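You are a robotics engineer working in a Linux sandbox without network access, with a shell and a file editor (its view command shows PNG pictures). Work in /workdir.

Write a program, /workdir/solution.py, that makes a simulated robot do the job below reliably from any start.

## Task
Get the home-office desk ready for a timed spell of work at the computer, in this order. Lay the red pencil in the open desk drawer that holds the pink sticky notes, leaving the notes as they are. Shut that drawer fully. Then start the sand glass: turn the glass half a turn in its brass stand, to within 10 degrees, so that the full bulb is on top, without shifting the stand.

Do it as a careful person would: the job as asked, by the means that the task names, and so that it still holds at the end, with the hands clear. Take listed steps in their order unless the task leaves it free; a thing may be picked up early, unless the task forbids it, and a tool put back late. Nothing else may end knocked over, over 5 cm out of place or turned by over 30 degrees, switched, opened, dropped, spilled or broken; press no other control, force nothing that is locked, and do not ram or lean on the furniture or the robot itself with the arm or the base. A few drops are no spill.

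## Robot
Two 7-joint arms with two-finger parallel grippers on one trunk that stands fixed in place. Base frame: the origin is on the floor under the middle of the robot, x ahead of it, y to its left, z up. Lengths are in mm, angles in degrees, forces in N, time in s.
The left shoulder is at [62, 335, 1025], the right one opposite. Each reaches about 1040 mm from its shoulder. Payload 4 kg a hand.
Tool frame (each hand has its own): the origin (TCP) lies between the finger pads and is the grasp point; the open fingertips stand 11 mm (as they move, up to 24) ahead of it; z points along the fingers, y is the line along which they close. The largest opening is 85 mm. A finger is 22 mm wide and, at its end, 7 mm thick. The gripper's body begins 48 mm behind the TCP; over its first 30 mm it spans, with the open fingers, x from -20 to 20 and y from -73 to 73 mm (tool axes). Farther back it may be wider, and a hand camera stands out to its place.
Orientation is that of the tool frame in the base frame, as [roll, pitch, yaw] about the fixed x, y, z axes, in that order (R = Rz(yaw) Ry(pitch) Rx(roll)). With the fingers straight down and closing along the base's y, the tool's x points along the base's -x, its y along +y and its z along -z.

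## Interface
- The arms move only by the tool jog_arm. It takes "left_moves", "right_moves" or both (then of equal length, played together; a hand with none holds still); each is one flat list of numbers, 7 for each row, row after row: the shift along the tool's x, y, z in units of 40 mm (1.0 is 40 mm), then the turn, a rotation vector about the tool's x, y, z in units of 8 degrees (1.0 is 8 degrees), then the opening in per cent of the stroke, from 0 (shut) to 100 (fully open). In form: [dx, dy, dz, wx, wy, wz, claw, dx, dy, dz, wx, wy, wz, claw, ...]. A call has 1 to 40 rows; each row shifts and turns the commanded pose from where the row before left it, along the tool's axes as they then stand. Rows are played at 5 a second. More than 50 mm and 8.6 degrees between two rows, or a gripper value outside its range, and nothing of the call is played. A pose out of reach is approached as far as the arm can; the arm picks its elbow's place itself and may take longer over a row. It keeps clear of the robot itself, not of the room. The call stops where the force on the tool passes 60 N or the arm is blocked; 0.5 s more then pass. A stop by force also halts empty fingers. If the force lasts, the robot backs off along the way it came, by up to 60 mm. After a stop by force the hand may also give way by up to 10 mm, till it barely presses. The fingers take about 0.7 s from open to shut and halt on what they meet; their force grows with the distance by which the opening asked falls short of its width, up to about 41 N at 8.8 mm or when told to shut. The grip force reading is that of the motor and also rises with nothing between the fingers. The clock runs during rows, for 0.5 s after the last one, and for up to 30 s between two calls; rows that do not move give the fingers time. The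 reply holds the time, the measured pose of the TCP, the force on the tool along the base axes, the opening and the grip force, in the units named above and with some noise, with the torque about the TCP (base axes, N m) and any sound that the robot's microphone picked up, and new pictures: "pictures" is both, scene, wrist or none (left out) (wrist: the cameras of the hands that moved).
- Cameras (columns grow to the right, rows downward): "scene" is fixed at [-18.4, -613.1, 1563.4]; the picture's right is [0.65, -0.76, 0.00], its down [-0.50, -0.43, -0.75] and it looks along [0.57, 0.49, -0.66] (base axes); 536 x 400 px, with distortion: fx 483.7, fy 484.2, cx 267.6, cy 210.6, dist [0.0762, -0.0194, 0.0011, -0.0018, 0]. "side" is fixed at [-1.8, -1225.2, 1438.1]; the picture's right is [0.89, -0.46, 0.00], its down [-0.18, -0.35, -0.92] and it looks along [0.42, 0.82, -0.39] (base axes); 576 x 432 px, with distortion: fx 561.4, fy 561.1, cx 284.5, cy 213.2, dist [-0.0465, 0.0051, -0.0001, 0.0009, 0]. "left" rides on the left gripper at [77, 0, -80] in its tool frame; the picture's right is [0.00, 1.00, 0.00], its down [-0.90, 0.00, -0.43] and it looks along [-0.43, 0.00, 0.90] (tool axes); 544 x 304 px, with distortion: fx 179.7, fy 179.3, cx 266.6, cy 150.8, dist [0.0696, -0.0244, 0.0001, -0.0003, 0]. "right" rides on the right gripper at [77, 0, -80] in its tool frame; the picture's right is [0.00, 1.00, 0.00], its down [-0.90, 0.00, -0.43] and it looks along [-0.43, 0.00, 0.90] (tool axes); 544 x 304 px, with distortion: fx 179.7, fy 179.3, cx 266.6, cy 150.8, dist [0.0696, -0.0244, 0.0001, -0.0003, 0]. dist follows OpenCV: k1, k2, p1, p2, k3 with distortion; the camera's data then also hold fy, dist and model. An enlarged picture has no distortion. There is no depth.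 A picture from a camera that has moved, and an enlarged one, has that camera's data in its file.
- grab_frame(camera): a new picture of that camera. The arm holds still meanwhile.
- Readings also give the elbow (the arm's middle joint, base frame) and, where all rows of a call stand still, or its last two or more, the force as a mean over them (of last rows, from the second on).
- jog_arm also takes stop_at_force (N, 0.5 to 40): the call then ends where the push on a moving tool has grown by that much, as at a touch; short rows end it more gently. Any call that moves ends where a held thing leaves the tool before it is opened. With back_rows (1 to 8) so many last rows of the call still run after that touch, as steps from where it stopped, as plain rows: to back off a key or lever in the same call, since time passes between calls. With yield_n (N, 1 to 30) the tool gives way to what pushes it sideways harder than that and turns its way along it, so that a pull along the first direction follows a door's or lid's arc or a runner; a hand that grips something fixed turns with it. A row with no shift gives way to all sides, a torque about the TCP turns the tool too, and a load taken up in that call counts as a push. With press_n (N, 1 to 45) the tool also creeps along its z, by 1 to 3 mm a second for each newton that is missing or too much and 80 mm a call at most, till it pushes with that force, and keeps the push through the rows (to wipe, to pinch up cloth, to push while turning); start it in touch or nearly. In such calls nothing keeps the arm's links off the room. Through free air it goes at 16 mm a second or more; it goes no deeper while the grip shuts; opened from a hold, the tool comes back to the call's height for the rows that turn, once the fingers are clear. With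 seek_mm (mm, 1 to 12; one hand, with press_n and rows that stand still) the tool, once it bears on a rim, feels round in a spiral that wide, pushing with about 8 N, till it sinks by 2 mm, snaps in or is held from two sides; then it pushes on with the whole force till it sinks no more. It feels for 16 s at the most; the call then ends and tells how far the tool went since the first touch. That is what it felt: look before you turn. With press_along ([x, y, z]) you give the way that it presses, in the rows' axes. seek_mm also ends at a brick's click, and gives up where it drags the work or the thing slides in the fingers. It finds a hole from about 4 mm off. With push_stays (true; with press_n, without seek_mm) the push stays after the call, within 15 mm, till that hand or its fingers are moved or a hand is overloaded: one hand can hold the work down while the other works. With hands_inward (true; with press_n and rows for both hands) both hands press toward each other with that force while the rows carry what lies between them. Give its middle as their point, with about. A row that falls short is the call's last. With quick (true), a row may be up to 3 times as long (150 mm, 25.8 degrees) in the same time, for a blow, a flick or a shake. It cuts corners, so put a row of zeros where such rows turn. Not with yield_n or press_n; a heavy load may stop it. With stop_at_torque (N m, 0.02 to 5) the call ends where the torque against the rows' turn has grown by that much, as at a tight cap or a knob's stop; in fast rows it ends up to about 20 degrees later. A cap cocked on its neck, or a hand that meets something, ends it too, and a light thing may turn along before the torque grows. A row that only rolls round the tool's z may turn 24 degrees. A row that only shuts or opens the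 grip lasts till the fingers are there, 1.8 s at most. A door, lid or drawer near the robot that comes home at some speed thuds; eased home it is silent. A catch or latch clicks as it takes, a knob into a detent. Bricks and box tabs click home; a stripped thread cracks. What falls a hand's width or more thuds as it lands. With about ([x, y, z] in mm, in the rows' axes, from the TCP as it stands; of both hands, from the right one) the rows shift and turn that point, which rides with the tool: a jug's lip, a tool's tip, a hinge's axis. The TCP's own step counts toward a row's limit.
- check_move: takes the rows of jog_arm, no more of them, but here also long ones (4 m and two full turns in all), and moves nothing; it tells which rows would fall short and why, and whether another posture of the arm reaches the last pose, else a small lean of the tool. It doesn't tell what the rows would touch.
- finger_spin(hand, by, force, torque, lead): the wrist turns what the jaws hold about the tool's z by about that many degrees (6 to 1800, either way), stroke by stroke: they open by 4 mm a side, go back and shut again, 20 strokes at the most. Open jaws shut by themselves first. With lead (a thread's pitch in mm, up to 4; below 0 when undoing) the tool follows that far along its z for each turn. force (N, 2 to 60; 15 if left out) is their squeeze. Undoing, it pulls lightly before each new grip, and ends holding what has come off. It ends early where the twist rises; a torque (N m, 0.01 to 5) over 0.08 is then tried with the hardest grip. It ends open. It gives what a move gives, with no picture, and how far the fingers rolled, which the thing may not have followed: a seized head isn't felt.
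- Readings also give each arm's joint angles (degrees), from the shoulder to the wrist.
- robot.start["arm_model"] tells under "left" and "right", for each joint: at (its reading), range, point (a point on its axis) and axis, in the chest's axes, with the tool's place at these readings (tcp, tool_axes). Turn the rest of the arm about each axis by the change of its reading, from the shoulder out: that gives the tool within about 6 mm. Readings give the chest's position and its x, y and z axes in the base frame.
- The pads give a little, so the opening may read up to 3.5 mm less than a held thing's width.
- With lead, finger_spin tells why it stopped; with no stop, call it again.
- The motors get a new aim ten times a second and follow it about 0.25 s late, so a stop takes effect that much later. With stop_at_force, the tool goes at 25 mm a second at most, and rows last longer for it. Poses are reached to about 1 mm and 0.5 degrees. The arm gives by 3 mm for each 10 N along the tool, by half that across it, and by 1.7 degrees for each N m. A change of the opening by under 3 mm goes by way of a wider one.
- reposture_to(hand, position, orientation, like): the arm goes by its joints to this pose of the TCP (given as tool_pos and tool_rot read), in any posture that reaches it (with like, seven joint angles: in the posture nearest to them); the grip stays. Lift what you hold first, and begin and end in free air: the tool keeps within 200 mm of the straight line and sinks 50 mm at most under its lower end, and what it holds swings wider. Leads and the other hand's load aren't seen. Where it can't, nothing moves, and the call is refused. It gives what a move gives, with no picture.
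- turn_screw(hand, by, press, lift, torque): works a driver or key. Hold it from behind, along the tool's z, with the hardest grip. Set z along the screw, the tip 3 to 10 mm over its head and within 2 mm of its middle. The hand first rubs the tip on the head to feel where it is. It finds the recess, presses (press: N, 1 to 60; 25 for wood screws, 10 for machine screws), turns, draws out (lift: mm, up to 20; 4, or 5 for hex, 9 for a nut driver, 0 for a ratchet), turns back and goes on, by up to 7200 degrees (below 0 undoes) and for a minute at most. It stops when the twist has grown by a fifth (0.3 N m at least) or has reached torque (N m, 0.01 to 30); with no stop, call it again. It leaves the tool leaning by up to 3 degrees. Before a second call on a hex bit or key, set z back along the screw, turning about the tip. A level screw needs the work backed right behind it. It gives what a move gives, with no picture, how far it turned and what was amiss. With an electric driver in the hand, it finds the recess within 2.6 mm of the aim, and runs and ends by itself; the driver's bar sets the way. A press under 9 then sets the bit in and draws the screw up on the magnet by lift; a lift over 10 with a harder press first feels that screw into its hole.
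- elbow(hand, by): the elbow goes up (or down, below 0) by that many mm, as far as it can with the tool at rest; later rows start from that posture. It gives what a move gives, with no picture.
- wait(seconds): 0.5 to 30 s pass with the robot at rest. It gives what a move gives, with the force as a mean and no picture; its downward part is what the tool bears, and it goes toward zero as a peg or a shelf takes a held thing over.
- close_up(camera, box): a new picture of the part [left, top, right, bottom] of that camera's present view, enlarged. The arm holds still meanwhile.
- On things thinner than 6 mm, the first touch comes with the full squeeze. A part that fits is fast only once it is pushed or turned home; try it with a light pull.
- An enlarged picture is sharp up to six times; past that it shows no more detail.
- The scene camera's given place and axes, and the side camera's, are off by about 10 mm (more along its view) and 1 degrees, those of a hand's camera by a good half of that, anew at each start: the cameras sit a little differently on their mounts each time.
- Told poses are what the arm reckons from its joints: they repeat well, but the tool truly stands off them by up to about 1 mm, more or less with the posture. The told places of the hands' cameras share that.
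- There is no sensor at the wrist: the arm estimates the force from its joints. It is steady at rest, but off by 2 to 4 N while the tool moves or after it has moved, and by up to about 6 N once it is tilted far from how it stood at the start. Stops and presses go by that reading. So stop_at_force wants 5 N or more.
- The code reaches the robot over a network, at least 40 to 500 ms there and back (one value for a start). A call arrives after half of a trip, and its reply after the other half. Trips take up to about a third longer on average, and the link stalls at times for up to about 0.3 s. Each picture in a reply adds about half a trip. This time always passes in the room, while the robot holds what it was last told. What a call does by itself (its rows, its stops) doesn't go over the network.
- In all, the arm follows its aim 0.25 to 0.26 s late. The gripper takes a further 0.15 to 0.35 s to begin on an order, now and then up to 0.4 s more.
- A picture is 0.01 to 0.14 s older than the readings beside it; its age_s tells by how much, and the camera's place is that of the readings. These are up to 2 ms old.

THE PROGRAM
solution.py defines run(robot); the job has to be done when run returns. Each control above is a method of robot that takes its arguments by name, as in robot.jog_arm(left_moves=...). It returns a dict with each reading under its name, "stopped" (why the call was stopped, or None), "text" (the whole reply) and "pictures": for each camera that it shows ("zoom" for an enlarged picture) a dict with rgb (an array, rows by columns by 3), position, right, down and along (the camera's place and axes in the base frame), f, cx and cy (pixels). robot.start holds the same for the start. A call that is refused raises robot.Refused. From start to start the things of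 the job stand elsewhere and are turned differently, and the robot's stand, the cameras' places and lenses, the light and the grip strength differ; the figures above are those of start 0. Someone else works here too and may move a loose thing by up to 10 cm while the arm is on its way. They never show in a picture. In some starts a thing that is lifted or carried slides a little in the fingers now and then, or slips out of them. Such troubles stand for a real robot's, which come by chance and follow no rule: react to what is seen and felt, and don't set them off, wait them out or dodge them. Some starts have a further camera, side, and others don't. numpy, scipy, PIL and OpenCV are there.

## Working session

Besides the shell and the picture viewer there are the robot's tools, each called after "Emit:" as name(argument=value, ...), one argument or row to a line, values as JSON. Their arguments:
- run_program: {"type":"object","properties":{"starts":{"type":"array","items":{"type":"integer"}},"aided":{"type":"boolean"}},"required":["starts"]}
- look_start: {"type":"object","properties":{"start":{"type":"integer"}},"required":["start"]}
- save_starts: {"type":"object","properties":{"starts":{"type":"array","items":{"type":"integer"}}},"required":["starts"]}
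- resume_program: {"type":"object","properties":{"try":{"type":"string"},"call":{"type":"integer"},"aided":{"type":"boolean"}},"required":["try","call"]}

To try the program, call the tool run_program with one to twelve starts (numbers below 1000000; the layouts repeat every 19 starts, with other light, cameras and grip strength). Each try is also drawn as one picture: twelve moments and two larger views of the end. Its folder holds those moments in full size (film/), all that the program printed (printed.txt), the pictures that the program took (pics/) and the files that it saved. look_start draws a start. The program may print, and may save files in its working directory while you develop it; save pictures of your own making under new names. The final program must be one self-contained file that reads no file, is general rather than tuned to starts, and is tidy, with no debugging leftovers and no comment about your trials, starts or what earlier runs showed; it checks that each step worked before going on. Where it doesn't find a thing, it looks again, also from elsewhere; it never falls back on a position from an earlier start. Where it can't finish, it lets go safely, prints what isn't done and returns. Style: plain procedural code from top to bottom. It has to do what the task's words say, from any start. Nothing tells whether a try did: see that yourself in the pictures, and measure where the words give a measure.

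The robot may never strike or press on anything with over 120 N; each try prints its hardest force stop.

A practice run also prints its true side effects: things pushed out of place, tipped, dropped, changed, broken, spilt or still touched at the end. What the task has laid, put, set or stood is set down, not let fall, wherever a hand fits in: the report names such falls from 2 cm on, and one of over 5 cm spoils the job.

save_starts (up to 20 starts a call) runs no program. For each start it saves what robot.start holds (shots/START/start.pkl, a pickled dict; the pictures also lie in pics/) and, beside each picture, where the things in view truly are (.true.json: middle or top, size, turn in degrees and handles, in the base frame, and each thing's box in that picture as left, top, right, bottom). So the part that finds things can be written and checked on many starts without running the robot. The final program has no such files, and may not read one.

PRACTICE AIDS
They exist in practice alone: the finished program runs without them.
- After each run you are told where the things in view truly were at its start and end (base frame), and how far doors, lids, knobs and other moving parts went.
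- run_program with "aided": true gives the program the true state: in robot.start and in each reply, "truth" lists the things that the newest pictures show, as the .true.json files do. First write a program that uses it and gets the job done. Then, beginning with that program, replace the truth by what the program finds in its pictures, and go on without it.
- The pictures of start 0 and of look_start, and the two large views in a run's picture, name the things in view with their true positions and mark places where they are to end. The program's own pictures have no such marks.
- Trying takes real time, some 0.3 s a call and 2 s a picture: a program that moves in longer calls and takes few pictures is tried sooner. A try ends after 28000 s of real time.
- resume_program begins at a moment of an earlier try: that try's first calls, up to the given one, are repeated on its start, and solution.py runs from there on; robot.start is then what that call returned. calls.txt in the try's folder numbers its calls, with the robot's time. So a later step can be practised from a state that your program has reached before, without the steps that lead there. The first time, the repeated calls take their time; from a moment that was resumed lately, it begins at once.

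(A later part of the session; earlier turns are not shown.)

```bash
cd /workdir && sed -n 860,1400p src.py; cat show.sh; ls
```

```text
    best = None
    skip = ('notes',) if pencil['level'] == DRAWER_FLOOR else ('desk',)
    outward = bearing(pencil['middle'] - shoulder())
    for way, lean, tilt, off in product((1, -1), (15, 22, 30), (0, 3, -3, 6, -6),
                                        (0, 15, -15, 30, -30)):
        heading = bearing(way * pencil['direction'])
        twist = abs(wrapped(heading - outward))
        cost = 0.1 * (lean - 15) + 0.6 * abs(tilt) + 0.07 * abs(off) + 0.08 * max(twist - 75, 0)
        if twist > 115 or (best and 12 - cost <= best['merit']):
            continue
        spot = pencil['middle'] + off * pencil['direction']
        pose = standing_on(spot, pencil['level'], aim(heading, lean, tilt), PICK_GAP)
        above = shifted(pose, 35 * UP - 35 * pose[1][:, 2])
        if not in_reach([pose, above]):
            continue
        room = clearance([above, shifted(pose, 14 * UP), shifted(pose, UP)], PICK_GAP, skip)
        rating = merit([pose, above], room, 12) - cost
        if room > 3 and (best is None or rating > best['merit']):
            best = {'pose': pose, 'above': above, 'lean': lean, 'merit': rating}
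            best['dbg'] = (round(heading), lean, tilt, off, round(float(room), 1), round(stretch([pose, above])))  # DBG
    return best


def plan_rake(pencil):
    """Where no grasp fits: the poses along which two fingertips slide the pencil sideways to a
    place where one does; else None."""
    sideways = np.cross(pencil['direction'], UP)
    parts = np.linspace(0, 1, 6)
    for distance, way, slant in product((40, 70, 100, 130, 160), (1, -1), (0, 25, -25)):
        slide = distance * way * about_z(slant) @ sideways
        moved = {**pencil, 'middle': pencil['middle'] + slide}
        swept = np.array([pencil_outline(pencil['middle'] + part * slide, pencil['direction'])
                          for part in parts[1:]])
        if (not (moved['middle'][0] > 40 and moved['middle'][1] < 140)
                or distance_to_obstacles(swept[..., :3], PENCIL_RADIUS, ('desk',)) < 4):
            continue
        grasp = plan_grasp(moved)
        if grasp is None or grasp['merit'] < 6:
            continue
        for first, last, behind in product((10, 18, 26, 34, 42), (10, 18, 26), (22, 14)):
            start = pencil['middle'] - behind * way * sideways
            end = moved['middle'] - 11 * way * sideways
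            poses = [standing_on(start + part * (end - start), DESK_TOP,
                                 aim(bearing(-way * sideways), first + part * (last - first)),
                                 RAKE_GAP) for part in parts]
            checked = [shifted(poses[0], 40 * UP), *poses]
            if in_reach(checked) and clearance(checked, RAKE_GAP, ('desk',)) > 3:
                dbg('  rake plan', distance, slant, first, last, behind)  # DBG
                return poses
    return None


def holds_pencil():
    return 3.0 < finger_gap() < 11.0


def look_again(pencil):
    """The pencil as the hand's camera sees it now, if it is still in its place; else None."""
    seen = pencil_in([snapshot()])
    if seen is None:
        dbg('  not seen')  # DBG
        return None
    offset = seen['middle'] - pencil['middle']
    along = offset @ pencil['direction']
    sideways = offset - along * pencil['direction']
    askew = np.linalg.norm(np.cross(seen['direction'], pencil['direction']))
    hidden = max(PENCIL_RED - seen['length'], 0)
    dbg('  seen: along', round(along, 1), 'side', round(np.linalg.norm(sideways), 1), 'askew', round(askew, 3), 'length', round(seen['length']))  # DBG
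    if np.linalg.norm(sideways) > 6 or askew > 0.07 or abs(along) > 20 + hidden / 2:
        return None
    return {**pencil, 'middle': pencil['middle'] + sideways}


def lower_to(pose, pencil, gap):
    """Sets the fingertips down by the pencil; returns their height over the pose, or None if
    they land on something or the pencil is no longer there."""
    move([shifted(pose, 14 * UP)], gap, step=20)
    if DESK_TOP < pencil['level']:      # on the keys, which must not be pressed
        move([shifted(pose, 0.5 * UP)], gap, step=6)
        height = 0
    else:
        height = touch_down(pose, gap)
    dbg('  touch at', round(height, 1))  # DBG
    landed = abs(height) < 4 or pencil['level'] == DRAWER_FLOOR
    return height if landed and look_again(pencil) else None


def rake(pencil, poses):
    travel(shifted(poses[0], 40 * UP), RAKE_GAP, then=poses)
    raise_elbow()
    if look_again(pencil):
        height = lower_to(poses[0], pencil, RAKE_GAP)
        if height is not None:
            move([shifted(pose, (height + 1.2) * UP) for pose in poses], RAKE_GAP, step=5)
            back = (poses[0][0] - poses[-1][0]) * [1, 1, 0]
            move([shifted(tool_pose(), 8 * back / np.linalg.norm(back) + 8 * UP)], RAKE_GAP)
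        move([shifted(tool_pose(), 45 * UP)], RAKE_GAP, step=15)


def grasp_pencil(pencil, grasp):
    """Closes the fingers on the pencil and lifts it; returns its middle and direction in tool
    axes, or None if it is not held."""
    travel(grasp['above'], PICK_GAP, then=[grasp['pose']])
    raise_elbow()
    seen = look_again(pencil)
    if seen is None:
        return None
    pose = shifted(grasp['pose'], seen['middle'] - pencil['middle'])
    if lower_to(pose, seen, PICK_GAP) is not None:
        set_fingers(0)
        dbg('  gap', finger_gap())  # DBG
        position, axes = tool_pose()
        if holds_pencil():
            move([shifted(tool_pose(), 25 * UP)], 0, step=12)
        if holds_pencil():
            return axes.T @ (seen['middle'] - position) * [1, 0, 1], axes.T @ seen['direction']
    set_fingers(PICK_GAP)
    move([shifted(tool_pose(), 14 * UP), grasp['above']], PICK_GAP, step=15)
    return None


def pick_up_pencil(pencil):
    """Returns the pencil's place in the hand and the hand's lean, or None if no grasp fits."""
    for _ in range(10):
        grasp = plan_grasp(pencil)
        o, a = frame_of(state['desk']); dbg('pencil', pencil['middle'].round(1), 'base', (o + a @ pencil['middle']).round(1), round(bearing(a @ pencil['direction']), 1), round(pencil['length']), grasp and grasp['dbg'])  # DBG
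        if grasp:
            load = grasp_pencil(pencil, grasp)
            if load is not None:
                return load, grasp['lean']
        else:
            stroke = plan_rake(pencil) if pencil['level'] == DESK_TOP else None
            if stroke is None:
                return None
            rake(pencil, stroke)
        pencil = search_pencil()
    raise RuntimeError('the pencil could not be picked up')


def pencil_pose(load, axes, x, y, z):
    """The tool's pose that brings the held pencil's middle to a point."""
    return np.array([x, y, z], float) - axes @ load[0], axes


def plan_laying(load, lean):
    """The poses that lay the pencil along the drawer beside the notes. The opening is shorter
    than the pencil, so it goes in askew and is straightened under the desk's edge."""
    front = 28 - state['desk'][3]
    spots = []
    for inset, y, tilt in product((102, 114, 128, 145), range(-100, 101, 3),
                                  (0, -8, 8, -14, 14, -20, 20, -25, 25)):
        position, axes = pencil_pose(load, aim(0, lean, tilt), front + inset, y, 0)
        position[2] = DRAWER_FLOOR + tip_extent(axes, -UP, 2 * PENCIL_RADIUS)
        pose = position, axes
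        if in_reach([pose]):
            room = clearance([shifted(pose, UP)], RELEASE_GAP, load=load)
            if room > 3:
                rating = merit([pose], room, 12) - 0.12 * abs(tilt) - 0.03 * inset
                spots.append((rating, inset, y, tilt, pose))
    for _, inset, y, tilt, pose in sorted(spots, key=lambda spot: -spot[0])[:40]:
        ways = []
        for swing, inward, height in product((38, -38, 55, -55), (0.2, 0.5), (692, 675)):
            axes = aim(swing, lean, tilt)
            entry = pencil_pose(load, axes, front / 2, inward * y, height)
            poses = [shifted(entry, (785 - height) * UP), entry, shifted(pose, 22 * UP)]
            if in_reach(poses):
                room = clearance(poses, 2 * PENCIL_RADIUS, load=load)
                ways.append((merit(poses, room, 12) - 0.02 * abs(swing), room, poses))
                ways[-1] += ((swing, inward, height),)  # DBG
        _, room, poses = max(ways, key=lambda way: way[0], default=(0, 0, None))[:3]
        if room > 6:
            dbg('  lay', inset, y, tilt, 'room', round(clearance([shifted(pose, UP)], RELEASE_GAP, load=load), 1), 'way', round(room, 1), max(ways, key=lambda way: way[0])[3])  # DBG
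            return poses + [pose]
    raise RuntimeError('there is no free place for the pencil in the drawer')


def look_at_load(load):
    """Corrects the pencil's place in the hand by where its forward end is seen."""
    middle, direction = load[0], load[1] * np.sign(load[1][0])
    picture = snapshot()
    position, axes = tool_pose()
    normal = np.cross(direction, [0, 1, 0])
    slides = []
    for pixels in red_patches(picture):
        place, directions = rays(picture, pixels)
        place, directions = axes.T @ (place - position), directions @ axes
        points = place + directions * ((middle - place) @ normal / (directions @ normal))[:, None]
        if np.percentile(np.abs(points[:, 1]), 90) < 9:
            slides.append(((points - middle) @ direction).max() - PENCIL_RED_END)
    dbg('  slide', np.round(slides))  # DBG
    slide = max((slide for slide in slides if abs(slide) < 50), default=0)
    return middle + slide * direction, direction


def carry_to_drawer(load, lean):
    """Carries the pencil into the drawer and sets it down; False if it is lost on the way."""
    state['load'] = load
    poses = plan_laying(load, lean)
    travel(poses[0], 0, load, step=25, then=poses[1:])
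    for _ in range(3):
        if not holds_pencil():
            return False
        load = state['load'] = look_at_load(load)
        above, entry, low, pose = plan_laying(load, lean)
        travel(above, 0, load, step=25, then=[entry, low, pose])
        if not holds_pencil():
            return False
        stopped = move([entry, low], 0, step=10, stop_at_force=9)
        if not holds_pencil():
            return False
        if not stopped and is_at(low, 3):
            height = touch_down(pose, 0)
            dbg('  laid at', round(height, 1), finger_gap())  # DBG
            if height < 7:
                move([shifted(tool_pose(), UP)], 0)
                set_fingers(RELEASE_GAP)
                state['load'] = None
                move([shifted(tool_pose(), 30 * UP), shifted(pose, [-15, 0, 135])], RELEASE_GAP,
                     step=20)
                return True
            move([low], 0, step=10)
        move([entry, above] if tool_pose()[0][2] < entry[0][2] + 2 else [above], 0, step=10)
    raise RuntimeError('the pencil does not go into the drawer')


def lay_pencil(pictures):
    pencil = search_pencil(pictures)
    for _ in range(6):
        held = pick_up_pencil(pencil)
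        if held is None and pencil['level'] != DRAWER_FLOOR:
            raise RuntimeError('the pencil lies where the hand cannot grasp it')
        laid = held is None or carry_to_drawer(*held)
        state['load'] = None
        if not laid:
            print('The pencil has slipped from the fingers; looking for it.')
            move([shifted(tool_pose(), max(800 - tool_pose()[0][2], 20) * UP)], RELEASE_GAP)
        go_to_view((-60, -50, 660), 300, 0, 45)
        picture = snapshot()
        pencil = pencil_in([picture])
        if pencil: dbg('after laying', pencil['middle'], round(bearing(pencil['direction'])), round(pencil['length']))  # DBG
        if laid and pencil and pencil['level'] == DRAWER_FLOOR:
            return
        pencil = search_pencil([picture])
    raise RuntimeError('the pencil is not in the drawer')


# ---------------------------------------------------------------- step 2: the drawer

def pushing_pose(x, y, heading, lean):
    """The pose whose shut fingertips reach just to x, at the height of the drawer's front."""
    axes = aim(heading, lean)
    position = np.array([0, y, 682.0]) - TIP * axes[:, 2]
    position[0] = x - tip_extent(axes, np.array([1.0, 0, 0]), 0)
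    return position, axes


def plan_push():
    """Ways to push the drawer home, best first, each as (y, heading, first lean, last lean)."""
    front = -state['desk'][3]
    ways = []
    for y, heading, first, last in product((0, 45, -45, 90, -90), (0, 20, -20, -35, 35),
                                           (-6, 4, 14, 25), (25, 35)):
        start = pushing_pose(front - 18, y, heading, first)
        poses = [shifted(start, 70 * UP), start, pushing_pose(-1, y, heading, last)]
        if in_reach(poses):
            room = clearance(poses, 0, ('drawer', 'notes'))
            if room > 8 and clearance(poses[:2], 0) > 8:
                cost = 0.05 * abs(y) + 0.1 * abs(heading) + 0.05 * abs(first - 10)
                ways.append((merit(poses, room, 15) - cost, (y, heading, first, last)))
    return [way for _, way in sorted(ways, reverse=True)]


def shut_drawer():
    for attempt in range(3):
        front = -state['desk'][3]
        for y, heading, first, last in plan_push()[:12]:
            start = pushing_pose(front - 18, y, heading, first)
            near, end = (pushing_pose(x, y, heading, last) for x in (-10, 18))
            travel(shifted(start, 70 * UP), 0, then=[start, near, end])
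            raise_elbow()
            if arm_can_follow([start, near, end], 0):
                break
        else:
            raise RuntimeError('the front of the drawer is out of reach')
        dbg('push', y, heading, first, last)  # DBG
        move([start], 0, step=20)
        if front < -20:
            move([near], 0, step=6, stop_at_force=20 + 8 * attempt)
        dbg('  push force', state['readings'][state['hand'] + '_contact_force'])  # DBG
        move([end], 0, step=1.5, stop_at_force=10 + 8 * attempt)
        position, axes = tool_pose()
        reached = position[0] + tip_extent(axes, np.array([1.0, 0, 0]), 0)
        dbg('  reached', round(reached, 1), state['readings'][state['hand'] + '_contact_force'])  # DBG
        state['desk'][3] = max(-reached, 0)
        move([shifted((position, axes), [-30, 0, 0]), shifted((position, axes), [-40, 0, 110])],
             0, step=20)
        go_to_view((-30, 0, 720), 260, 0, 20)
        if reached > -2 and not pink_pads(snapshot()):
            return
    raise RuntimeError('the drawer does not shut')


# ---------------------------------------------------------------- step 3: the sand glass

def spoke(glass, turn):
    """For a turn of the glass: the axle's point in the glass's neck and the unit vectors to the
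    empty bulb, along that bulb's travel and along the axle. Where the far end of the frame
    brushes the wall, the axle gives way forward."""
    axes = about_z(glass[2])
    sine, cosine = np.sin(np.radians(turn)), np.cos(np.radians(turn))
    neck = np.array([min(glass[0], WALL - 6 - BAR_REACH * sine), glass[1], AXLE_HEIGHT])
    return neck, axes @ [-sine, 0, cosine], axes @ [-cosine, 0, -sine], axes[:, 1]


def on_bar(glass, turn, axes):
    """The pose with the underside of the shut fingertips on the frame's cross bar. The bar
    slides toward the tips at first, so that it is drawn along and never wedged."""
    neck, outward, _, axle = spoke(glass, turn)
    overlap = np.interp(turn, [-5, 30], [23, 15])
    slant = 7 * abs(axle @ axes[:, 0])
    contact = [-HALF_FINGER - ROD_RADIUS - slant, 0, TIP - overlap]
    return neck + BAR_REACH * outward + ROD_SIDE / 2 * axle - axes @ contact, axes


def on_bulb(glass, turn, axes):
    """The pose with the shut fingertips against the back of the empty bulb."""
    neck, outward, onward, axle = spoke(glass, turn)
    proud = tip_extent(axes, onward, 0) - TIP * onward @ axes[:, 2]
    tip = neck + BULB_REACH * outward - (BULB_RADIUS + proud) * onward
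    return tip - TIP * axes[:, 2], axes


def plan_stroke(glass, pose_at, first, last, leans):
    """The poses of a stroke round the axle, with the hand held as clear of things as can be."""
    best = None
    for heading, lean in product(range(-32, 33, 4), leans):
        axes = aim(glass[2] + heading, lean)
        poses = [pose_at(glass, turn, axes) for turn in np.linspace(first, last, 7)]
        if in_reach(poses):
            room = clearance(poses, 0, ('glass',))
            rating = merit(poses, room, 22) - 0.15 * abs(heading) - 0.2 * abs(lean - leans[0])
            if room > 4 and (best is None or rating > best[0]):
                best = rating, axes
                info = heading, lean, round(float(room), 1), round(stretch(poses))  # DBG
    if best is None:
        raise RuntimeError('the sand glass is out of reach')
    dbg('  stroke', pose_at.__name__, round(first), round(last), info)  # DBG
    count = int((last - first) / 3) + 2
    return [pose_at(glass, turn, best[1]) for turn in np.linspace(first, last, count)]


def play_stroke(approach, poses, away):
    """Plays a stroke slowly, once the arm is known to follow it, then lifts off along away."""
    ahead = [*approach[1:], *poses[::6], poses[-1]]
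    travel(approach[0], 0, then=ahead)
    raise_elbow()
    if not arm_can_follow(ahead, 0):
        raise RuntimeError('the arm cannot follow the turn of the sand glass')
    move(approach[1:], 0, step=15)
    move(poses[:1], 0, step=8)
    move(poses[1:-4], 0, step=8)
    move(poses[-4:], 0, step=2.5)
    clear = shifted(tool_pose(), away)
    move([clear, shifted(clear, -80 * clear[1][:, 2])], 0, step=15)


def draw_bar_forward(glass):
    """Hooks the upper cross bar and draws it forward and down, to near level."""
    poses = plan_stroke(glass, on_bar, glass[3] - 6, BAR_GOAL, (55, 60, 64, 68, 72))
    over = shifted(poses[0], 30 * UP)
    play_stroke([shifted(over, -90 * about_z(glass[2])[:, 0]), over], poses, 45 * UP)


def push_bulb_home(glass, goal):
    """Presses the empty bulb on down and under the axle."""
    poses = plan_stroke(glass, on_bulb, glass[3] - 9, goal, (55, 50, 45, 60, 65))
    ready = shifted(poses[0], -15 * spoke(glass, glass[3])[2])
    play_stroke([shifted(ready, -70 * ready[1][:, 2]), ready], poses,
                -25 * about_z(glass[2])[:, 0])


def turn_glass():
    """Turns the glass in two strokes and measures it after each."""
    glass = upright = before = measure_glass()
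    goal = TURN_GOAL
    for _ in range(5):
        if glass[3] < BAR_GOAL - 18:
            draw_bar_forward(glass)
            expected = (glass[3] + 3 * BAR_GOAL) / 4
        else:
            push_bulb_home(glass, goal)
            expected = (glass[3] + 3 * goal) / 4
        note_glass([*glass[:3], expected], [])
        glass = measure_glass()
        if glass[3] > 173:
            print('The glass is turned by %.0f degrees; its stand is %.0f mm from where it was.'
                  % (glass[3], np.linalg.norm(glass[:2] - before[:2])))
            return
        if glass[3] > 150:
            upright = glass
            goal += (TURN_GOAL - glass[3]) / 3 * (glass[3] > 165)
        elif np.linalg.norm(glass[:2] - upright[:2]) < 15:
            glass[:3] = upright[:3]     # the stand is measured best while the glass is upright
    raise RuntimeError('the sand glass does not turn all the way')


# ---------------------------------------------------------------- the job

def let_go():
    """Sets down what the hand still holds, if there is something under it, and lifts it clear."""
    if state['load'] is not None and holds_pencil():
        position, axes = tool_pose()
        level = DESK_TOP if level_under(position) and position[2] > DESK_TOP else DRAWER_FLOOR
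        touch_down(standing_on(position, level, axes, 0), 0)
        set_fingers(RELEASE_GAP)
    position, axes = tool_pose()
    move([(position - 60 * axes[:, 2] + 40 * UP, axes)], np.clip(finger_gap(), 0, STROKE),
         stop_at_force=15)


def run(robot):
    state.clear()
    state.update(robot=robot, readings=robot.start, hand='right', load=None, mounts={},
                 desk=np.array([0, 0, 0, 200.0]),
                 things={'unseen corner': block(230, 490, -150, 198, 1030)})
    to_do = ['lay the pencil in the drawer', 'shut the drawer', 'turn the sand glass']
    try:
        find_desk()
        pictures = survey_desk()
        spot_glass(pictures[-2:])
        lay_pencil(pictures)
        to_do.pop(0)
        shut_drawer()
        to_do.pop(0)
        turn_glass()
        print('Done: the pencil is in the drawer, the drawer is shut and the sand glass runs.')
    except (RuntimeError, robot.Refused) as trouble:
        print('Stopped: %s. Not done: %s.' % (trouble, '; '.join(to_do)))
        let_go()
#!/bin/bash
# show.sh RUN [pattern]
for d in $(ls -d runs/$1_start* | sort -t t -k3 -n); do echo "=== $d"; f=$(find $d -name dbg.txt); grep -E "${2:-.}" $f | cut -c1-150 | head -${3:-40}; done
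exp1.py
fitdims.py
geo.py
lib0.py
mont.py
mounts.pkl
off2.py
offline.py
pics
runs
shots
show.sh
solution.py
src.py
start0
t1.py
t2.py
t3.py
t4.py
t5.py
t6.py
t7.py
t8.py
v
```

Emit:
run_program(
  starts=[40,30,31,32,33,34,36,37],
)

```text
start 40: the program ran to its end; ended at 188 s after 118 calls; force stops 0; side effects: none; picture: runs/012_start40/film.png
truly, at the start (base frame, mm): pencil middle [615.0, -76.0, 754.0], turned -136.0 degrees; left desk drawer floor top [455.0, 3.0, 637.0], turned -90.0 degrees; left desk drawer middle [455.0, 3.0, 656.0], slid to 200.0 (shut 0.0, open 320.0); sand glass frame middle [854.0, 100.0, 895.0], turned to 0.0 degrees (shut 0.0, open 180.0); ctrl key middle [574.0, -202.0, 761.0], slid to -0.0 (shut 0.0, open 2.0); alt key middle [574.0, -227.0, 761.0], slid to -0.0 (shut 0.0, open 2.0); shift key middle [594.0, -212.0, 761.0], slid to -0.0 (shut 0.0, open 2.0); z key middle [594.0, -244.0, 761.0], slid to -0.0 (shut 0.0, open 2.0); caps key middle [615.0, -207.0, 761.0], slid to -0.0 (shut 0.0, open 2.0); x key middle [594.0, -263.0, 761.0], slid to -0.0 (shut 0.0, open 2.0); a key middle [615.0, -234.0, 761.0], slid to -0.0 (shut 0.0, open 2.0); space key middle [574.0, -292.0, 761.0], slid to -0.0 (shut 0.0, open 2.0); tab key middle [635.0, -205.0, 761.0], slid to -0.0 (shut 0.0, open 2.0); s key middle [615.0, -254.0, 761.0], slid to -0.0 (shut 0.0, open 2.0); c key middle [594.0, -283.0, 761.0], slid to -0.0 (shut 0.0, open 2.0); q key middle [635.0, -229.0, 761.0], slid to -0.0 (shut 0.0, open 2.0)
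truly, at the end (base frame, mm): pencil middle [609.0, -75.0, 641.0], turned 180.0 degrees; left desk drawer middle [655.0, 3.0, 656.0], slid to -0.0 (shut 0.0, open 320.0); sand glass frame middle [854.0, 100.0, 895.0], turned to 178.0 degrees (shut 0.0, open 180.0); potted succulent middle [786.0, 20.0, 810.0], turned -90.0 degrees; sand glass middle [854.0, 112.0, 828.0], turned -90.0 degrees; computer screen middle [862.0, -268.0, 1015.0], turned to -0.0 degrees (shut 0.0, open 18.0); sticky notes middle [670.0, 84.0, 642.0], turned -73.0 degrees; one key middle [656.0, -200.0, 761.0], slid to -0.0 (shut 0.0, open 2.0); esc key middle [676.0, -205.0, 761.0], slid to -0.0 (shut 0.0, open 2.0); number pad clear key middle [574.0, -509.0, 761.0], slid to -0.0 (shut 0.0, open 2.0)
truly, parts that move: left desk drawer slides from 0 (shut) to 320 (open) mm: 200 at the start, -0 to 200 on the way, -0 at the end; sand glass frame turns from 0 (shut) to 180 (open) degrees: 0 at the start, 0 to 178 on the way, 178 at the end; ctrl key slides from 0 (shut) to 2 (open) mm: -0 at the start, -0 to -0 on the way, -0 at the end; alt key slides from 0 (shut) to 2 (open) mm: -0 at the start, -0 to -0 on the way, -0 at the end; shift key slides from 0 (shut) to 2 (open) mm: -0 at the start, -0 to -0 on the way, -0 at the end; z key slides from 0 (shut) to 2 (open) mm: -0 at the start, -0 to -0 on the way, -0 at the end; caps key slides from 0 (shut) to 2 (open) mm: -0 at the start, -0 to -0 on the way, -0 at the end; x key slides from 0 (shut) to 2 (open) mm: -0 at the start, -0 to -0 on the way, -0 at the end
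The glass is turned by 178 degrees; its stand is 0 mm from where it was.
Done: the pencil is in the drawer, the drawer is shut and the sand glass runs.

start 30: the program ran to its end; ended at 150 s after 90 calls; force stops 0; side effects: none; picture: runs/012_start30/film.png
truly, at the start (base frame, mm): pencil middle [593.0, -213.0, 754.0], turned -90.0 degrees; left desk drawer floor top [405.0, -147.0, 637.0], turned -90.0 degrees; left desk drawer middle [405.0, -147.0, 656.0], slid to 200.0 (shut 0.0, open 320.0); sand glass frame middle [824.0, -73.0, 895.0], turned to 0.0 degrees (shut 0.0, open 180.0); ctrl key middle [524.0, -352.0, 761.0], slid to -0.0 (shut 0.0, open 2.0); alt key middle [524.0, -377.0, 761.0], slid to -0.0 (shut 0.0, open 2.0); shift key middle [544.0, -362.0, 761.0], slid to -0.0 (shut 0.0, open 2.0); caps key middle [565.0, -357.0, 761.0], slid to -0.0 (shut 0.0, open 2.0); z key middle [544.0, -394.0, 761.0], slid to -0.0 (shut 0.0, open 2.0); a key middle [565.0, -384.0, 761.0], slid to -0.0 (shut 0.0, open 2.0); x key middle [544.0, -413.0, 761.0], slid to -0.0 (shut 0.0, open 2.0); tab key middle [585.0, -355.0, 761.0], slid to -0.0 (shut 0.0, open 2.0); s key middle [565.0, -403.0, 761.0], slid to -0.0 (shut 0.0, open 2.0); space key middle [524.0, -442.0, 761.0], slid to -0.0 (shut 0.0, open 2.0); q key middle [585.0, -379.0, 761.0], slid to -0.0 (shut 0.0, open 2.0); c key middle [544.0, -433.0, 761.0], slid to -0.0 (shut 0.0, open 2.0)
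truly, at the end (base frame, mm): pencil middle [593.0, -213.0, 754.0], turned -90.0 degrees; left desk drawer floor top [405.0, -147.0, 637.0], turned -90.0 degrees; left desk drawer middle [405.0, -147.0, 656.0], slid to 200.0 (shut 0.0, open 320.0); sand glass frame middle [824.0, -73.0, 895.0], turned to 0.0 degrees (shut 0.0, open 180.0); ctrl key middle [524.0, -352.0, 761.0], slid to -0.0 (shut 0.0, open 2.0); shift key middle [544.0, -362.0, 761.0], slid to -0.0 (shut 0.0, open 2.0); caps key middle [565.0, -357.0, 761.0], slid to -0.0 (shut 0.0, open 2.0); alt key middle [524.0, -377.0, 761.0], slid to -0.0 (shut 0.0, open 2.0); tab key middle [585.0, -355.0, 761.0], slid to -0.0 (shut 0.0, open 2.0); one key middle [606.0, -350.0, 761.0], slid to -0.0 (shut 0.0, open 2.0); a key middle [565.0, -384.0, 761.0], slid to -0.0 (shut 0.0, open 2.0); z key middle [544.0, -394.0, 761.0], slid to -0.0 (shut 0.0, open 2.0); q key middle [585.0, -379.0, 761.0], slid to -0.0 (shut 0.0, open 2.0); two key middle [606.0, -369.0, 761.0], slid to -0.0 (shut 0.0, open 2.0); esc key middle [626.0, -355.0, 761.0], slid to -0.0 (shut 0.0, open 2.0); s key middle [565.0, -403.0, 761.0], slid to -0.0 (shut 0.0, open 2.0)
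truly, parts that move: left desk drawer slides from 0 (shut) to 320 (open) mm: 200 at the start, 200 to 200 on the way, 200 at the end; sand glass frame turns from 0 (shut) to 180 (open) degrees: 0 at the start, 0 to 0 on the way, 0 at the end; ctrl key slides from 0 (shut) to 2 (open) mm: -0 at the start, -0 to -0 on the way, -0 at the end; alt key slides from 0 (shut) to 2 (open) mm: -0 at the start, -0 to -0 on the way, -0 at the end; shift key slides from 0 (shut) to 2 (open) mm: -0 at the start, -0 to -0 on the way, -0 at the end; caps key slides from 0 (shut) to 2 (open) mm: -0 at the start, -0 to -0 on the way, -0 at the end; z key slides from 0 (shut) to 2 (open) mm: -0 at the start, -0 to -0 on the way, -0 at the end; a key slides from 0 (shut) to 2 (open) mm: -0 at the start, -0 to -0 on the way, -0 at the end
Stopped: the pencil could not be picked up. Not done: lay the pencil in the drawer; shut the drawer; turn the sand glass.

start 31: the program ran to its end; ended at 236 s after 117 calls; force stops 0; side effects: none; picture: runs/012_start31/film.png
truly, at the start (base frame, mm): pencil middle [691.0, 432.0, 754.0], turned -166.0 degrees; left desk drawer floor top [531.0, 324.0, 637.0], turned -45.0 degrees; left desk drawer middle [532.0, 324.0, 656.0], slid to 200.0 (shut 0.0, open 320.0); sand glass frame middle [746.0, 674.0, 895.0], turned to 0.0 degrees (shut 0.0, open 180.0); sticky notes middle [485.0, 392.0, 642.0], turned -28.0 degrees
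truly, at the end (base frame, mm): pencil middle [697.0, 379.0, 641.0], turned -135.0 degrees; left desk drawer middle [673.0, 466.0, 656.0], slid to -0.0 (shut 0.0, open 320.0); sand glass frame middle [746.0, 674.0, 895.0], turned to 177.0 degrees (shut 0.0, open 180.0); potted succulent middle [754.0, 569.0, 810.0], turned -45.0 degrees; sand glass middle [738.0, 682.0, 828.0], turned -45.0 degrees; computer screen middle [1011.0, 420.0, 1015.0], turned to -0.0 degrees (shut 0.0, open 18.0); sticky notes middle [626.0, 533.0, 642.0], turned -28.0 degrees; one key middle [817.0, 323.0, 761.0], slid to -0.0 (shut 0.0, open 2.0); esc key middle [835.0, 334.0, 761.0], slid to -0.0 (shut 0.0, open 2.0)
truly, parts that move: left desk drawer slides from 0 (shut) to 320 (open) mm: 200 at the start, -0 to 200 on the way, -0 at the end; sand glass frame turns from 0 (shut) to 180 (open) degrees: 0 at the start, 0 to 177 on the way, 177 at the end; ctrl key slides from 0 (shut) to 2 (open) mm: -0 at the start, -0 to -0 on the way, -0 at the end; alt key slides from 0 (shut) to 2 (open) mm: -0 at the start, -0 to -0 on the way, -0 at the end; shift key slides from 0 (shut) to 2 (open) mm: -0 at the start, -0 to -0 on the way, -0 at the end; caps key slides from 0 (shut) to 2 (open) mm: -0 at the start, -0 to -0 on the way, -0 at the end; z key slides from 0 (shut) to 2 (open) mm: -0 at the start, -0 to -0 on the way, -0 at the end; tab key slides from 0 (shut) to 2 (open) mm: -0 at the start, -0 to -0 on the way, -0 at the end
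The glass is turned by 177 degrees; its stand is 2 mm from where it was.
Done: the pencil is in the drawer, the drawer is shut and the sand glass runs.

start 32: the program ran to its end; ended at 189 s after 108 calls; force stops 0; side effects: none; picture: runs/012_start32/film.png
truly, at the start (base frame, mm): pencil middle [665.0, 38.0, 754.0], turned -93.0 degrees; left desk drawer floor top [455.0, 3.0, 637.0], turned -90.0 degrees; left desk drawer middle [455.0, 3.0, 656.0], slid to 200.0 (shut 0.0, open 320.0); sand glass frame middle [854.0, 35.0, 895.0], turned to 0.0 degrees (shut 0.0, open 180.0)
truly, at the end (base frame, mm): pencil middle [623.0, -75.0, 641.0], turned -1.0 degrees; left desk drawer middle [655.0, 3.0, 656.0], slid to -0.0 (shut 0.0, open 320.0); sand glass frame middle [854.0, 35.0, 895.0], turned to 177.6 degrees (shut 0.0, open 180.0); potted succulent middle [786.0, -45.0, 810.0], turned -90.0 degrees; sand glass middle [854.0, 47.0, 828.0], turned -90.0 degrees; computer screen middle [862.0, -268.0, 1015.0], turned to -0.0 degrees (shut 0.0, open 18.0); esc key middle [676.0, -205.0, 761.0], slid to -0.0 (shut 0.0, open 2.0); one key middle [656.0, -200.0, 761.0], slid to -0.0 (shut 0.0, open 2.0); tab key middle [635.0, -205.0, 761.0], slid to -0.0 (shut 0.0, open 2.0); two key middle [656.0, -219.0, 761.0], slid to -0.0 (shut 0.0, open 2.0); caps key middle [615.0, -207.0, 761.0], slid to -0.0 (shut 0.0, open 2.0); function one key middle [676.0, -229.0, 761.0], slid to -0.0 (shut 0.0, open 2.0); q key middle [635.0, -229.0, 761.0], slid to -0.0 (shut 0.0, open 2.0); sticky notes middle [670.0, 84.0, 642.0], turned -73.0 degrees; shift key middle [594.0, -212.0, 761.0], slid to -0.0 (shut 0.0, open 2.0); ctrl key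 middle [574.0, -202.0, 761.0], slid to -0.0 (shut 0.0, open 2.0)
truly, parts that move: left desk drawer slides from 0 (shut) to 320 (open) mm: 200 at the start, -0 to 200 on the way, -0 at the end; sand glass frame turns from 0 (shut) to 180 (open) degrees: 0 at the start, 0 to 177.6 on the way, 177.6 at the end; number pad clear key slides from 0 (shut) to 2 (open) mm: -0 at the start, -0 to -0 on the way, -0 at the end; ctrl key slides from 0 (shut) to 2 (open) mm: -0 at the start, -0 to -0 on the way, -0 at the end; alt key slides from 0 (shut) to 2 (open) mm: -0 at the start, -0 to -0 on the way, -0 at the end; shift key slides from 0 (shut) to 2 (open) mm: -0 at the start, -0 to -0 on the way, -0 at the end; caps key slides from 0 (shut) to 2 (open) mm: -0 at the start, -0 to -0 on the way, -0 at the end; z key slides from 0 (shut) to 2 (open) mm: -0 at the start, -0 to -0 on the way, -0 at the end
The glass is turned by 178 degrees; its stand is 1 mm from where it was.
Done: the pencil is in the drawer, the drawer is shut and the sand glass runs.

start 33: the program ran to its end; ended at 223 s after 118 calls; force stops 0; side effects: none; picture: runs/012_start33/film.png
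truly, at the start (base frame, mm): pencil middle [584.0, 160.0, 754.0], turned 168.0 degrees; left desk drawer floor top [455.0, 103.0, 637.0], turned -90.0 degrees; left desk drawer middle [455.0, 103.0, 656.0], slid to 200.0 (shut 0.0, open 320.0); sand glass frame middle [854.0, 136.0, 895.0], turned to -0.0 degrees (shut 0.0, open 180.0); ctrl key middle [574.0, -102.0, 761.0], slid to -0.0 (shut 0.0, open 2.0); alt key middle [574.0, -127.0, 761.0], slid to -0.0 (shut 0.0, open 2.0); shift key middle [594.0, -112.0, 761.0], slid to -0.0 (shut 0.0, open 2.0); z key middle [594.0, -144.0, 761.0], slid to -0.0 (shut 0.0, open 2.0); space key middle [574.0, -192.0, 761.0], slid to -0.0 (shut 0.0, open 2.0); x key middle [594.0, -163.0, 761.0], slid to -0.0 (shut 0.0, open 2.0); caps key middle [615.0, -107.0, 761.0], slid to -0.0 (shut 0.0, open 2.0); a key middle [615.0, -134.0, 761.0], slid to -0.0 (shut 0.0, open 2.0); c key middle [594.0, -183.0, 761.0], slid to -0.0 (shut 0.0, open 2.0); s key middle [615.0, -154.0, 761.0], slid to -0.0 (shut 0.0, open 2.0); v key middle [594.0, -202.0, 761.0], slid to -0.0 (shut 0.0, open 2.0); d key middle [615.0, -173.0, 761.0], slid to -0.0 (shut 0.0, open 2.0)
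truly, at the end (base frame, mm): pencil middle [610.0, 24.0, 641.0], turned -180.0 degrees; left desk drawer middle [655.0, 103.0, 656.0], slid to -0.0 (shut 0.0, open 320.0); sand glass frame middle [854.0, 135.0, 895.0], turned to 178.2 degrees (shut 0.0, open 180.0); potted succulent middle [786.0, 54.0, 810.0], turned -90.0 degrees; sand glass middle [854.0, 147.0, 828.0], turned -90.0 degrees; computer screen middle [862.0, -168.0, 1015.0], turned to -0.0 degrees (shut 0.0, open 18.0); esc key middle [676.0, -105.0, 761.0], slid to -0.0 (shut 0.0, open 2.0); one key middle [656.0, -100.0, 761.0], slid to -0.0 (shut 0.0, open 2.0); tab key middle [635.0, -105.0, 761.0], slid to -0.0 (shut 0.0, open 2.0); two key middle [656.0, -119.0, 761.0], slid to -0.0 (shut 0.0, open 2.0); caps key middle [615.0, -107.0, 761.0], slid to -0.0 (shut 0.0, open 2.0); function one key middle [676.0, -129.0, 761.0], slid to -0.0 (shut 0.0, open 2.0); q key middle [635.0, -129.0, 761.0], slid to -0.0 (shut 0.0, open 2.0); shift key middle [594.0, -112.0, 761.0], slid to -0.0 (shut 0.0, open 2.0); ctrl key middle [574.0, -102.0, 761.0], slid to -0.0 (shut 0.0, open 2.0); sticky notes middle [670.0, 184.0, 642.0], turned -73.0 degrees
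truly, parts that move: left desk drawer slides from 0 (shut) to 320 (open) mm: 200 at the start, -0 to 200 on the way, -0 at the end; sand glass frame turns from 0 (shut) to 180 (open) degrees: -0 at the start, -0 to 178.2 on the way, 178.2 at the end; ctrl key slides from 0 (shut) to 2 (open) mm: -0 at the start, -0 to -0 on the way, -0 at the end; alt key slides from 0 (shut) to 2 (open) mm: -0 at the start, -0 to -0 on the way, -0 at the end; shift key slides from 0 (shut) to 2 (open) mm: -0 at the start, -0 to -0 on the way, -0 at the end; z key slides from 0 (shut) to 2 (open) mm: -0 at the start, -0 to -0 on the way, -0 at the end; space key slides from 0 (shut) to 2 (open) mm: -0 at the start, -0 to -0 on the way, -0 at the end; x key slides from 0 (shut) to 2 (open) mm: -0 at the start, -0 to -0 on the way, -0 at the end
The glass is turned by 178 degrees; its stand is 2 mm from where it was.
Done: the pencil is in the drawer, the drawer is shut and the sand glass runs.

start 34: the program ran to its end; ended at 187 s after 106 calls; force stops 0; side effects: none; picture: runs/012_start34/film.png
truly, at the start (base frame, mm): pencil middle [700.0, -427.0, 754.0], turned 10.0 degrees; left desk drawer floor top [505.0, -346.0, 637.0], turned -90.0 degrees; left desk drawer middle [505.0, -346.0, 656.0], slid to 200.0 (shut 0.0, open 320.0); sand glass frame middle [873.0, -272.0, 895.0], turned to 0.0 degrees (shut 0.0, open 180.0)
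truly, at the end (base frame, mm): pencil middle [673.0, -425.0, 641.0], turned 0.0 degrees; left desk drawer middle [705.0, -346.0, 656.0], slid to -0.0 (shut 0.0, open 320.0); sand glass frame middle [873.0, -272.0, 895.0], turned to 178.4 degrees (shut 0.0, open 180.0); potted succulent middle [805.0, -353.0, 810.0], turned -90.0 degrees; sand glass middle [873.0, -261.0, 828.0], turned -90.0 degrees; dishwasher sign middle [416.0, 616.0, 738.0], turned -90.0 degrees; sign slider middle [411.0, 654.0, 738.0], slid to -0.0 (shut 0.0, open 76.0); computer screen middle [912.0, -618.0, 1015.0], turned to -0.0 degrees (shut 0.0, open 18.0); sticky notes middle [720.0, -265.0, 642.0], turned -73.0 degrees; one key middle [706.0, -550.0, 761.0], slid to -0.0 (shut 0.0, open 2.0); esc key middle [726.0, -555.0, 761.0], slid to -0.0 (shut 0.0, open 2.0); tab key middle [685.0, -555.0, 761.0], slid to -0.0 (shut 0.0, open 2.0); caps key middle [665.0, -557.0, 761.0], slid to -0.0 (shut 0.0, open 2.0); two key middle [706.0, -569.0, 761.0], slid to -0.0 (shut 0.0, open 2.0); ctrl key middle [624.0, -552.0, 761.0], slid to -0.0 (shut 0.0, open 2.0); function one key middle [726.0, -579.0, 761.0], slid to -0.0 (shut 0.0, open 2.0)
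truly, parts that move: left desk drawer slides from 0 (shut) to 320 (open) mm: 200 at the start, -0 to 200 on the way, -0 at the end; sand glass frame turns from 0 (shut) to 180 (open) degrees: 0 at the start, 0 to 178.4 on the way, 178.4 at the end; sign slider slides from 0 (shut) to 76 (open) mm: -0 at the start, -0 to -0 on the way, -0 at the end; ctrl key slides from 0 (shut) to 2 (open) mm: -0 at the start, -0 to -0 on the way, -0 at the end; alt key slides from 0 (shut) to 2 (open) mm: -0 at the start, -0 to -0 on the way, -0 at the end; shift key slides from 0 (shut) to 2 (open) mm: -0 at the start, -0 to -0 on the way, -0 at the end; caps key slides from 0 (shut) to 2 (open) mm: -0 at the start, -0 to -0 on the way, -0 at the end; z key slides from 0 (shut) to 2 (open) mm: -0 at the start, -0 to -0 on the way, -0 at the end
The glass is turned by 178 degrees; its stand is 2 mm from where it was.
Done: the pencil is in the drawer, the drawer is shut and the sand glass runs.

start 36: the program ran to its end; ended at 192 s after 106 calls; force stops 0; side effects: none; picture: runs/012_start36/film.png
truly, at the start (base frame, mm): pencil middle [720.0, -119.0, 754.0], turned -29.0 degrees; left desk drawer floor top [555.0, -97.0, 637.0], turned -90.0 degrees; left desk drawer middle [555.0, -97.0, 656.0], slid to 200.0 (shut 0.0, open 320.0); sand glass frame middle [954.0, -35.0, 895.0], turned to 0.0 degrees (shut 0.0, open 180.0); ctrl key middle [674.0, -302.0, 761.0], slid to -0.0 (shut 0.0, open 2.0); alt key middle [674.0, -327.0, 761.0], slid to -0.0 (shut 0.0, open 2.0)
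truly, at the end (base frame, mm): pencil middle [725.0, -173.0, 641.0], turned -1.0 degrees; left desk drawer middle [755.0, -97.0, 656.0], slid to -0.0 (shut 0.0, open 320.0); sand glass frame middle [954.0, -35.0, 895.0], turned to 179.1 degrees (shut 0.0, open 180.0); potted succulent middle [886.0, -115.0, 810.0], turned -90.0 degrees; sand glass middle [954.0, -23.0, 828.0], turned -90.0 degrees; dishwasher start button middle [462.0, 696.0, 837.0], slid to -0.0 (shut 0.0, open 2.0); dishwasher power button middle [462.0, 756.0, 837.0], slid to -0.0 (shut 0.0, open 2.0); computer screen middle [962.0, -368.0, 1015.0], turned to -0.0 degrees (shut 0.0, open 18.0); esc key middle [776.0, -305.0, 761.0], slid to -0.0 (shut 0.0, open 2.0); one key middle [756.0, -300.0, 761.0], slid to -0.0 (shut 0.0, open 2.0); sticky notes middle [770.0, -16.0, 642.0], turned -73.0 degrees; tab key middle [735.0, -305.0, 761.0], slid to -0.0 (shut 0.0, open 2.0); two key middle [756.0, -319.0, 761.0], slid to -0.0 (shut 0.0, open 2.0); caps key middle [715.0, -307.0, 761.0], slid to -0.0 (shut 0.0, open 2.0); function one key middle [776.0, -329.0, 761.0], slid to -0.0 (shut 0.0, open 2.0); shift key middle [694.0, -312.0, 761.0], slid to -0.0 (shut 0.0, open 2.0)
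truly, parts that move: left desk drawer slides from 0 (shut) to 320 (open) mm: 200 at the start, -0 to 200 on the way, -0 at the end; sand glass frame turns from 0 (shut) to 180 (open) degrees: 0 at the start, 0 to 179.1 on the way, 179.1 at the end; ctrl key slides from 0 (shut) to 2 (open) mm: -0 at the start, -0 to -0 on the way, -0 at the end; alt key slides from 0 (shut) to 2 (open) mm: -0 at the start, -0 to -0 on the way, -0 at the end; dishwasher start button slides from 0 (shut) to 2 (open) mm: -0 at the start, -0 to -0 on the way, -0 at the end; dishwasher power button slides from 0 (shut) to 2 (open) mm: -0 at the start, -0 to -0 on the way, -0 at the end; shift key slides from 0 (shut) to 2 (open) mm: -0 at the start, -0 to -0 on the way, -0 at the end; caps key slides from 0 (shut) to 2 (open) mm: -0 at the start, -0 to -0 on the way, -0 at the end
The glass is turned by 179 degrees; its stand is 2 mm from where it was.
Done: the pencil is in the drawer, the drawer is shut and the sand glass runs.

start 37: the program ran to its end; ended at 214 s after 106 calls; force stops 0; side effects: none; picture: runs/012_start37/film.png
truly, at the start (base frame, mm): pencil middle [729.0, -130.0, 754.0], turned -9.0 degrees; left desk drawer floor top [555.0, -96.0, 637.0], turned -90.0 degrees; left desk drawer middle [555.0, -96.0, 656.0], slid to 200.0 (shut 0.0, open 320.0); sand glass frame middle [976.0, -22.0, 895.0], turned to 0.0 degrees (shut 0.0, open 180.0)
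truly, at the end (base frame, mm): pencil middle [724.0, -172.0, 641.0], turned 1.0 degrees; left desk drawer middle [755.0, -96.0, 656.0], slid to -0.0 (shut 0.0, open 320.0); sand glass frame middle [976.0, -21.0, 895.0], turned to 177.1 degrees (shut 0.0, open 180.0); potted succulent middle [906.0, -103.0, 810.0], turned -90.0 degrees; sand glass middle [976.0, -9.0, 828.0], turned -88.0 degrees; dishwasher start button middle [462.0, 696.0, 837.0], slid to -0.0 (shut 0.0, open 2.0); dishwasher power button middle [462.0, 756.0, 837.0], slid to -0.0 (shut 0.0, open 2.0); computer screen middle [962.0, -368.0, 1015.0], turned to -0.0 degrees (shut 0.0, open 18.0); sticky notes middle [770.0, -15.0, 642.0], turned -73.0 degrees; esc key middle [776.0, -305.0, 761.0], slid to -0.0 (shut 0.0, open 2.0); one key middle [756.0, -300.0, 761.0], slid to -0.0 (shut 0.0, open 2.0); tab key middle [735.0, -305.0, 761.0], slid to -0.0 (shut 0.0, open 2.0); two key middle [756.0, -319.0, 761.0], slid to -0.0 (shut 0.0, open 2.0)
truly, parts that move: left desk drawer slides from 0 (shut) to 320 (open) mm: 200 at the start, -0 to 200 on the way, -0 at the end; sand glass frame turns from 0 (shut) to 180 (open) degrees: 0 at the start, 0 to 177.1 on the way, 177.1 at the end; dishwasher start button slides from 0 (shut) to 2 (open) mm: -0 at the start, -0 to -0 on the way, -0 at the end; dishwasher power button slides from 0 (shut) to 2 (open) mm: -0 at the start, -0 to -0 on the way, -0 at the end; ctrl key slides from 0 (shut) to 2 (open) mm: -0 at the start, -0 to -0 on the way, -0 at the end; alt key slides from 0 (shut) to 2 (open) mm: -0 at the start, -0 to -0 on the way, -0 at the end; shift key slides from 0 (shut) to 2 (open) mm: -0 at the start, -0 to -0 on the way, -0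 at the end; caps key slides from 0 (shut) to 2 (open) mm: -0 at the start, -0 to -0 on the way, -0 at the end
The glass is turned by 177 degrees; its stand is 3 mm from where it was.
Done: the pencil is in the drawer, the drawer is shut and the sand glass runs.
```

```bash
cd /workdir && cat $(find runs/012_start30 -name dbg.txt) | cut -c1-170; ./show.sh 012 "ARM|STOP|CHECK|UNWIND|short|refused|rake"; ls runs/012_start30 runs/012_start30/pics | head -80
```

```text
 17 rough desk [ 482.3 -156.2    0.5  200. ] lead 1.81
 40 desk [ 433.6 -124.9    3.   157.3] mount [-31.39   1.95  -0.16  -0.2    1.76  -3.45] agree 0.8
 40 spot glass [390.7  62.2   0.    0. ] 0.56
 40   plant rel [[-66.0, -83.0]]
 40 pencil [167.2 -78.9 754. ] base [ 604.7 -195.   754. ] -85.5 139 (91, 15, 0, 0, 68.1, 571)
 49   seen: along 8.7 side 40.6 askew 0.009 length 157
 54 pencil [162.3 -73.2 754. ] base [ 599.5 -189.6  754. ] -86.1 136 (91, 15, 0, 0, 69.7, 565)
 59   seen: along 14.5 side 35.2 askew 0.002 length 159
 64 pencil [162.7 -73.3 754. ] base [ 599.9 -189.6  754. ] -86.0 134 (91, 15, 0, 0, 69.3, 566)
 69   seen: along 14.5 side 35.9 askew 0.002 length 157
 74 pencil [162.7 -73.7 754. ] base [ 599.9 -190.   754. ] -85.9 136 (91, 15, 0, 0, 69.5, 566)
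 80   seen: along 14.0 side 35.6 askew 0.004 length 158
 84 pencil [162.6 -73.2 754. ] base [ 599.8 -189.5  754. ] -86.0 136 (91, 15, 0, 0, 69.3, 565)
 90   seen: along 25.5 side 35.7 askew 0.003 length 135
 94 pencil [162.4 -72.8 754. ] base [ 599.5 -189.2  754. ] -86.1 136 (91, 15, 0, 0, 69.4, 565)
100   seen: along 15.3 side 35.2 askew 0.002 length 157
105 pencil [162.4 -73.7 754. ] base [ 599.6 -190.1  754. ] -85.8 136 (91, 15, 0, 0, 69.7, 565)
110   seen: along 14.2 side 35.5 askew 0.004 length 158
115 pencil [162.7 -72.7 754. ] base [ 599.8 -189.   754. ] -86.1 136 (91, 15, 0, 0, 69.1, 565)
121   seen: along 15.4 side 35.8 askew 0.002 length 158
125 pencil [162.6 -73.  754. ] base [ 599.8 -189.4  754. ] -86.0 135 (91, 15, 0, 0, 69.3, 565)
131   seen: along 15.3 side 35.7 askew 0.001 length 158
136 pencil [162.5 -73.4 754. ] base [ 599.7 -189.8  754. ] -85.9 134 (91, 15, 0, 0, 69.5, 565)
141   seen: along 14.2 side 35.6 askew 0.003 length 158
=== runs/012_start30
=== runs/012_start31
131    short by [-2.6 -0.1 -0.4] [49.6, 62.1, 40.0, 122.1, 8.8, -7.1, -84.7]
=== runs/012_start32
 83    CHECK left hand would fall short: row 2 (row 2: the arm would meet the robot's body; short by 31.0 mm and 10.0 degrees; another posture of the 
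 83    UNWIND [83.2, 47.9, 51.9, 110.7, -74.6, 34.7, 14.2]
112    short by [-3.2  1.5 -1.2] [88.8, 66.4, 48.3, 117.8, 51.2, -14.6, -120.6]
123    short by [ 1.   0.9 -1.6] [66.0, 66.3, 30.0, 62.0, 64.2, 63.7, -120.1]
=== runs/012_start33
126    short by [-3.   1.2 -1.5] [83.0, 69.3, 52.0, 132.2, -148.4, 33.0, 85.2]
=== runs/012_start34
100    short by [-4.8 -0.2 -1.6] [-3.3, 56.5, 1.1, 139.8, 3.9, -50.8, 0.0]
107    short by [-1.7  0.8  1.3] [-42.8, 49.4, -57.0, 145.0, -44.1, -50.6, 56.4]
=== runs/012_start36
 98    short by [-4.  -0.2 -1.6] [56.7, 58.4, 28.6, 117.4, 0.0, -17.6, -45.7]
=== runs/012_start37
 49    short by [-1.2 -1.2  1.3] [22.9, 52.0, 5.7, 64.2, 3.3, 50.8, -30.2]
106    short by [-4.1 -0.4 -1.2] [58.4, 59.0, 30.7, 117.5, 4.4, -17.8, -51.1]
=== runs/012_start40
109    short by [-3.9 -0.2 -2.7] [64.4, 55.3, 10.9, 117.3, -63.0, -22.7, 5.2]
runs/012_start30:
calls.txt
dbg.txt
film
film.png
pics
printed.txt
solution.py

runs/012_start30/pics:
000_left.json
000_left.png
000_right.json
000_right.png
000_scene.json
000_scene.png
000_side.json
000_side.png
006_right.json
006_right.png
010_right.json
010_right.png
014_right.json
014_right.png
017_right.json
017_right.png
021_right.json
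021_right.png
024_right.json
024_right.png
029_right.json
029_right.png
033_right.json
033_right.png
038_right.json
038_right.png
041_right.json
041_right.png
047_right.json
047_right.png
050_right.json
050_right.png
055_right.json
055_right.png
059_right.json
059_right.png
064_right.json
064_right.png
067_right.json
067_right.png
072_right.json
072_right.png
076_right.json
076_right.png
080_right.json
080_right.png
084_right.json
084_right.png
088_right.json
088_right.png
092_right.json
092_right.png
096_right.json
096_right.png
100_right.json
100_right.png
104_right.json
104_right.png
108_right.json
108_right.png
```

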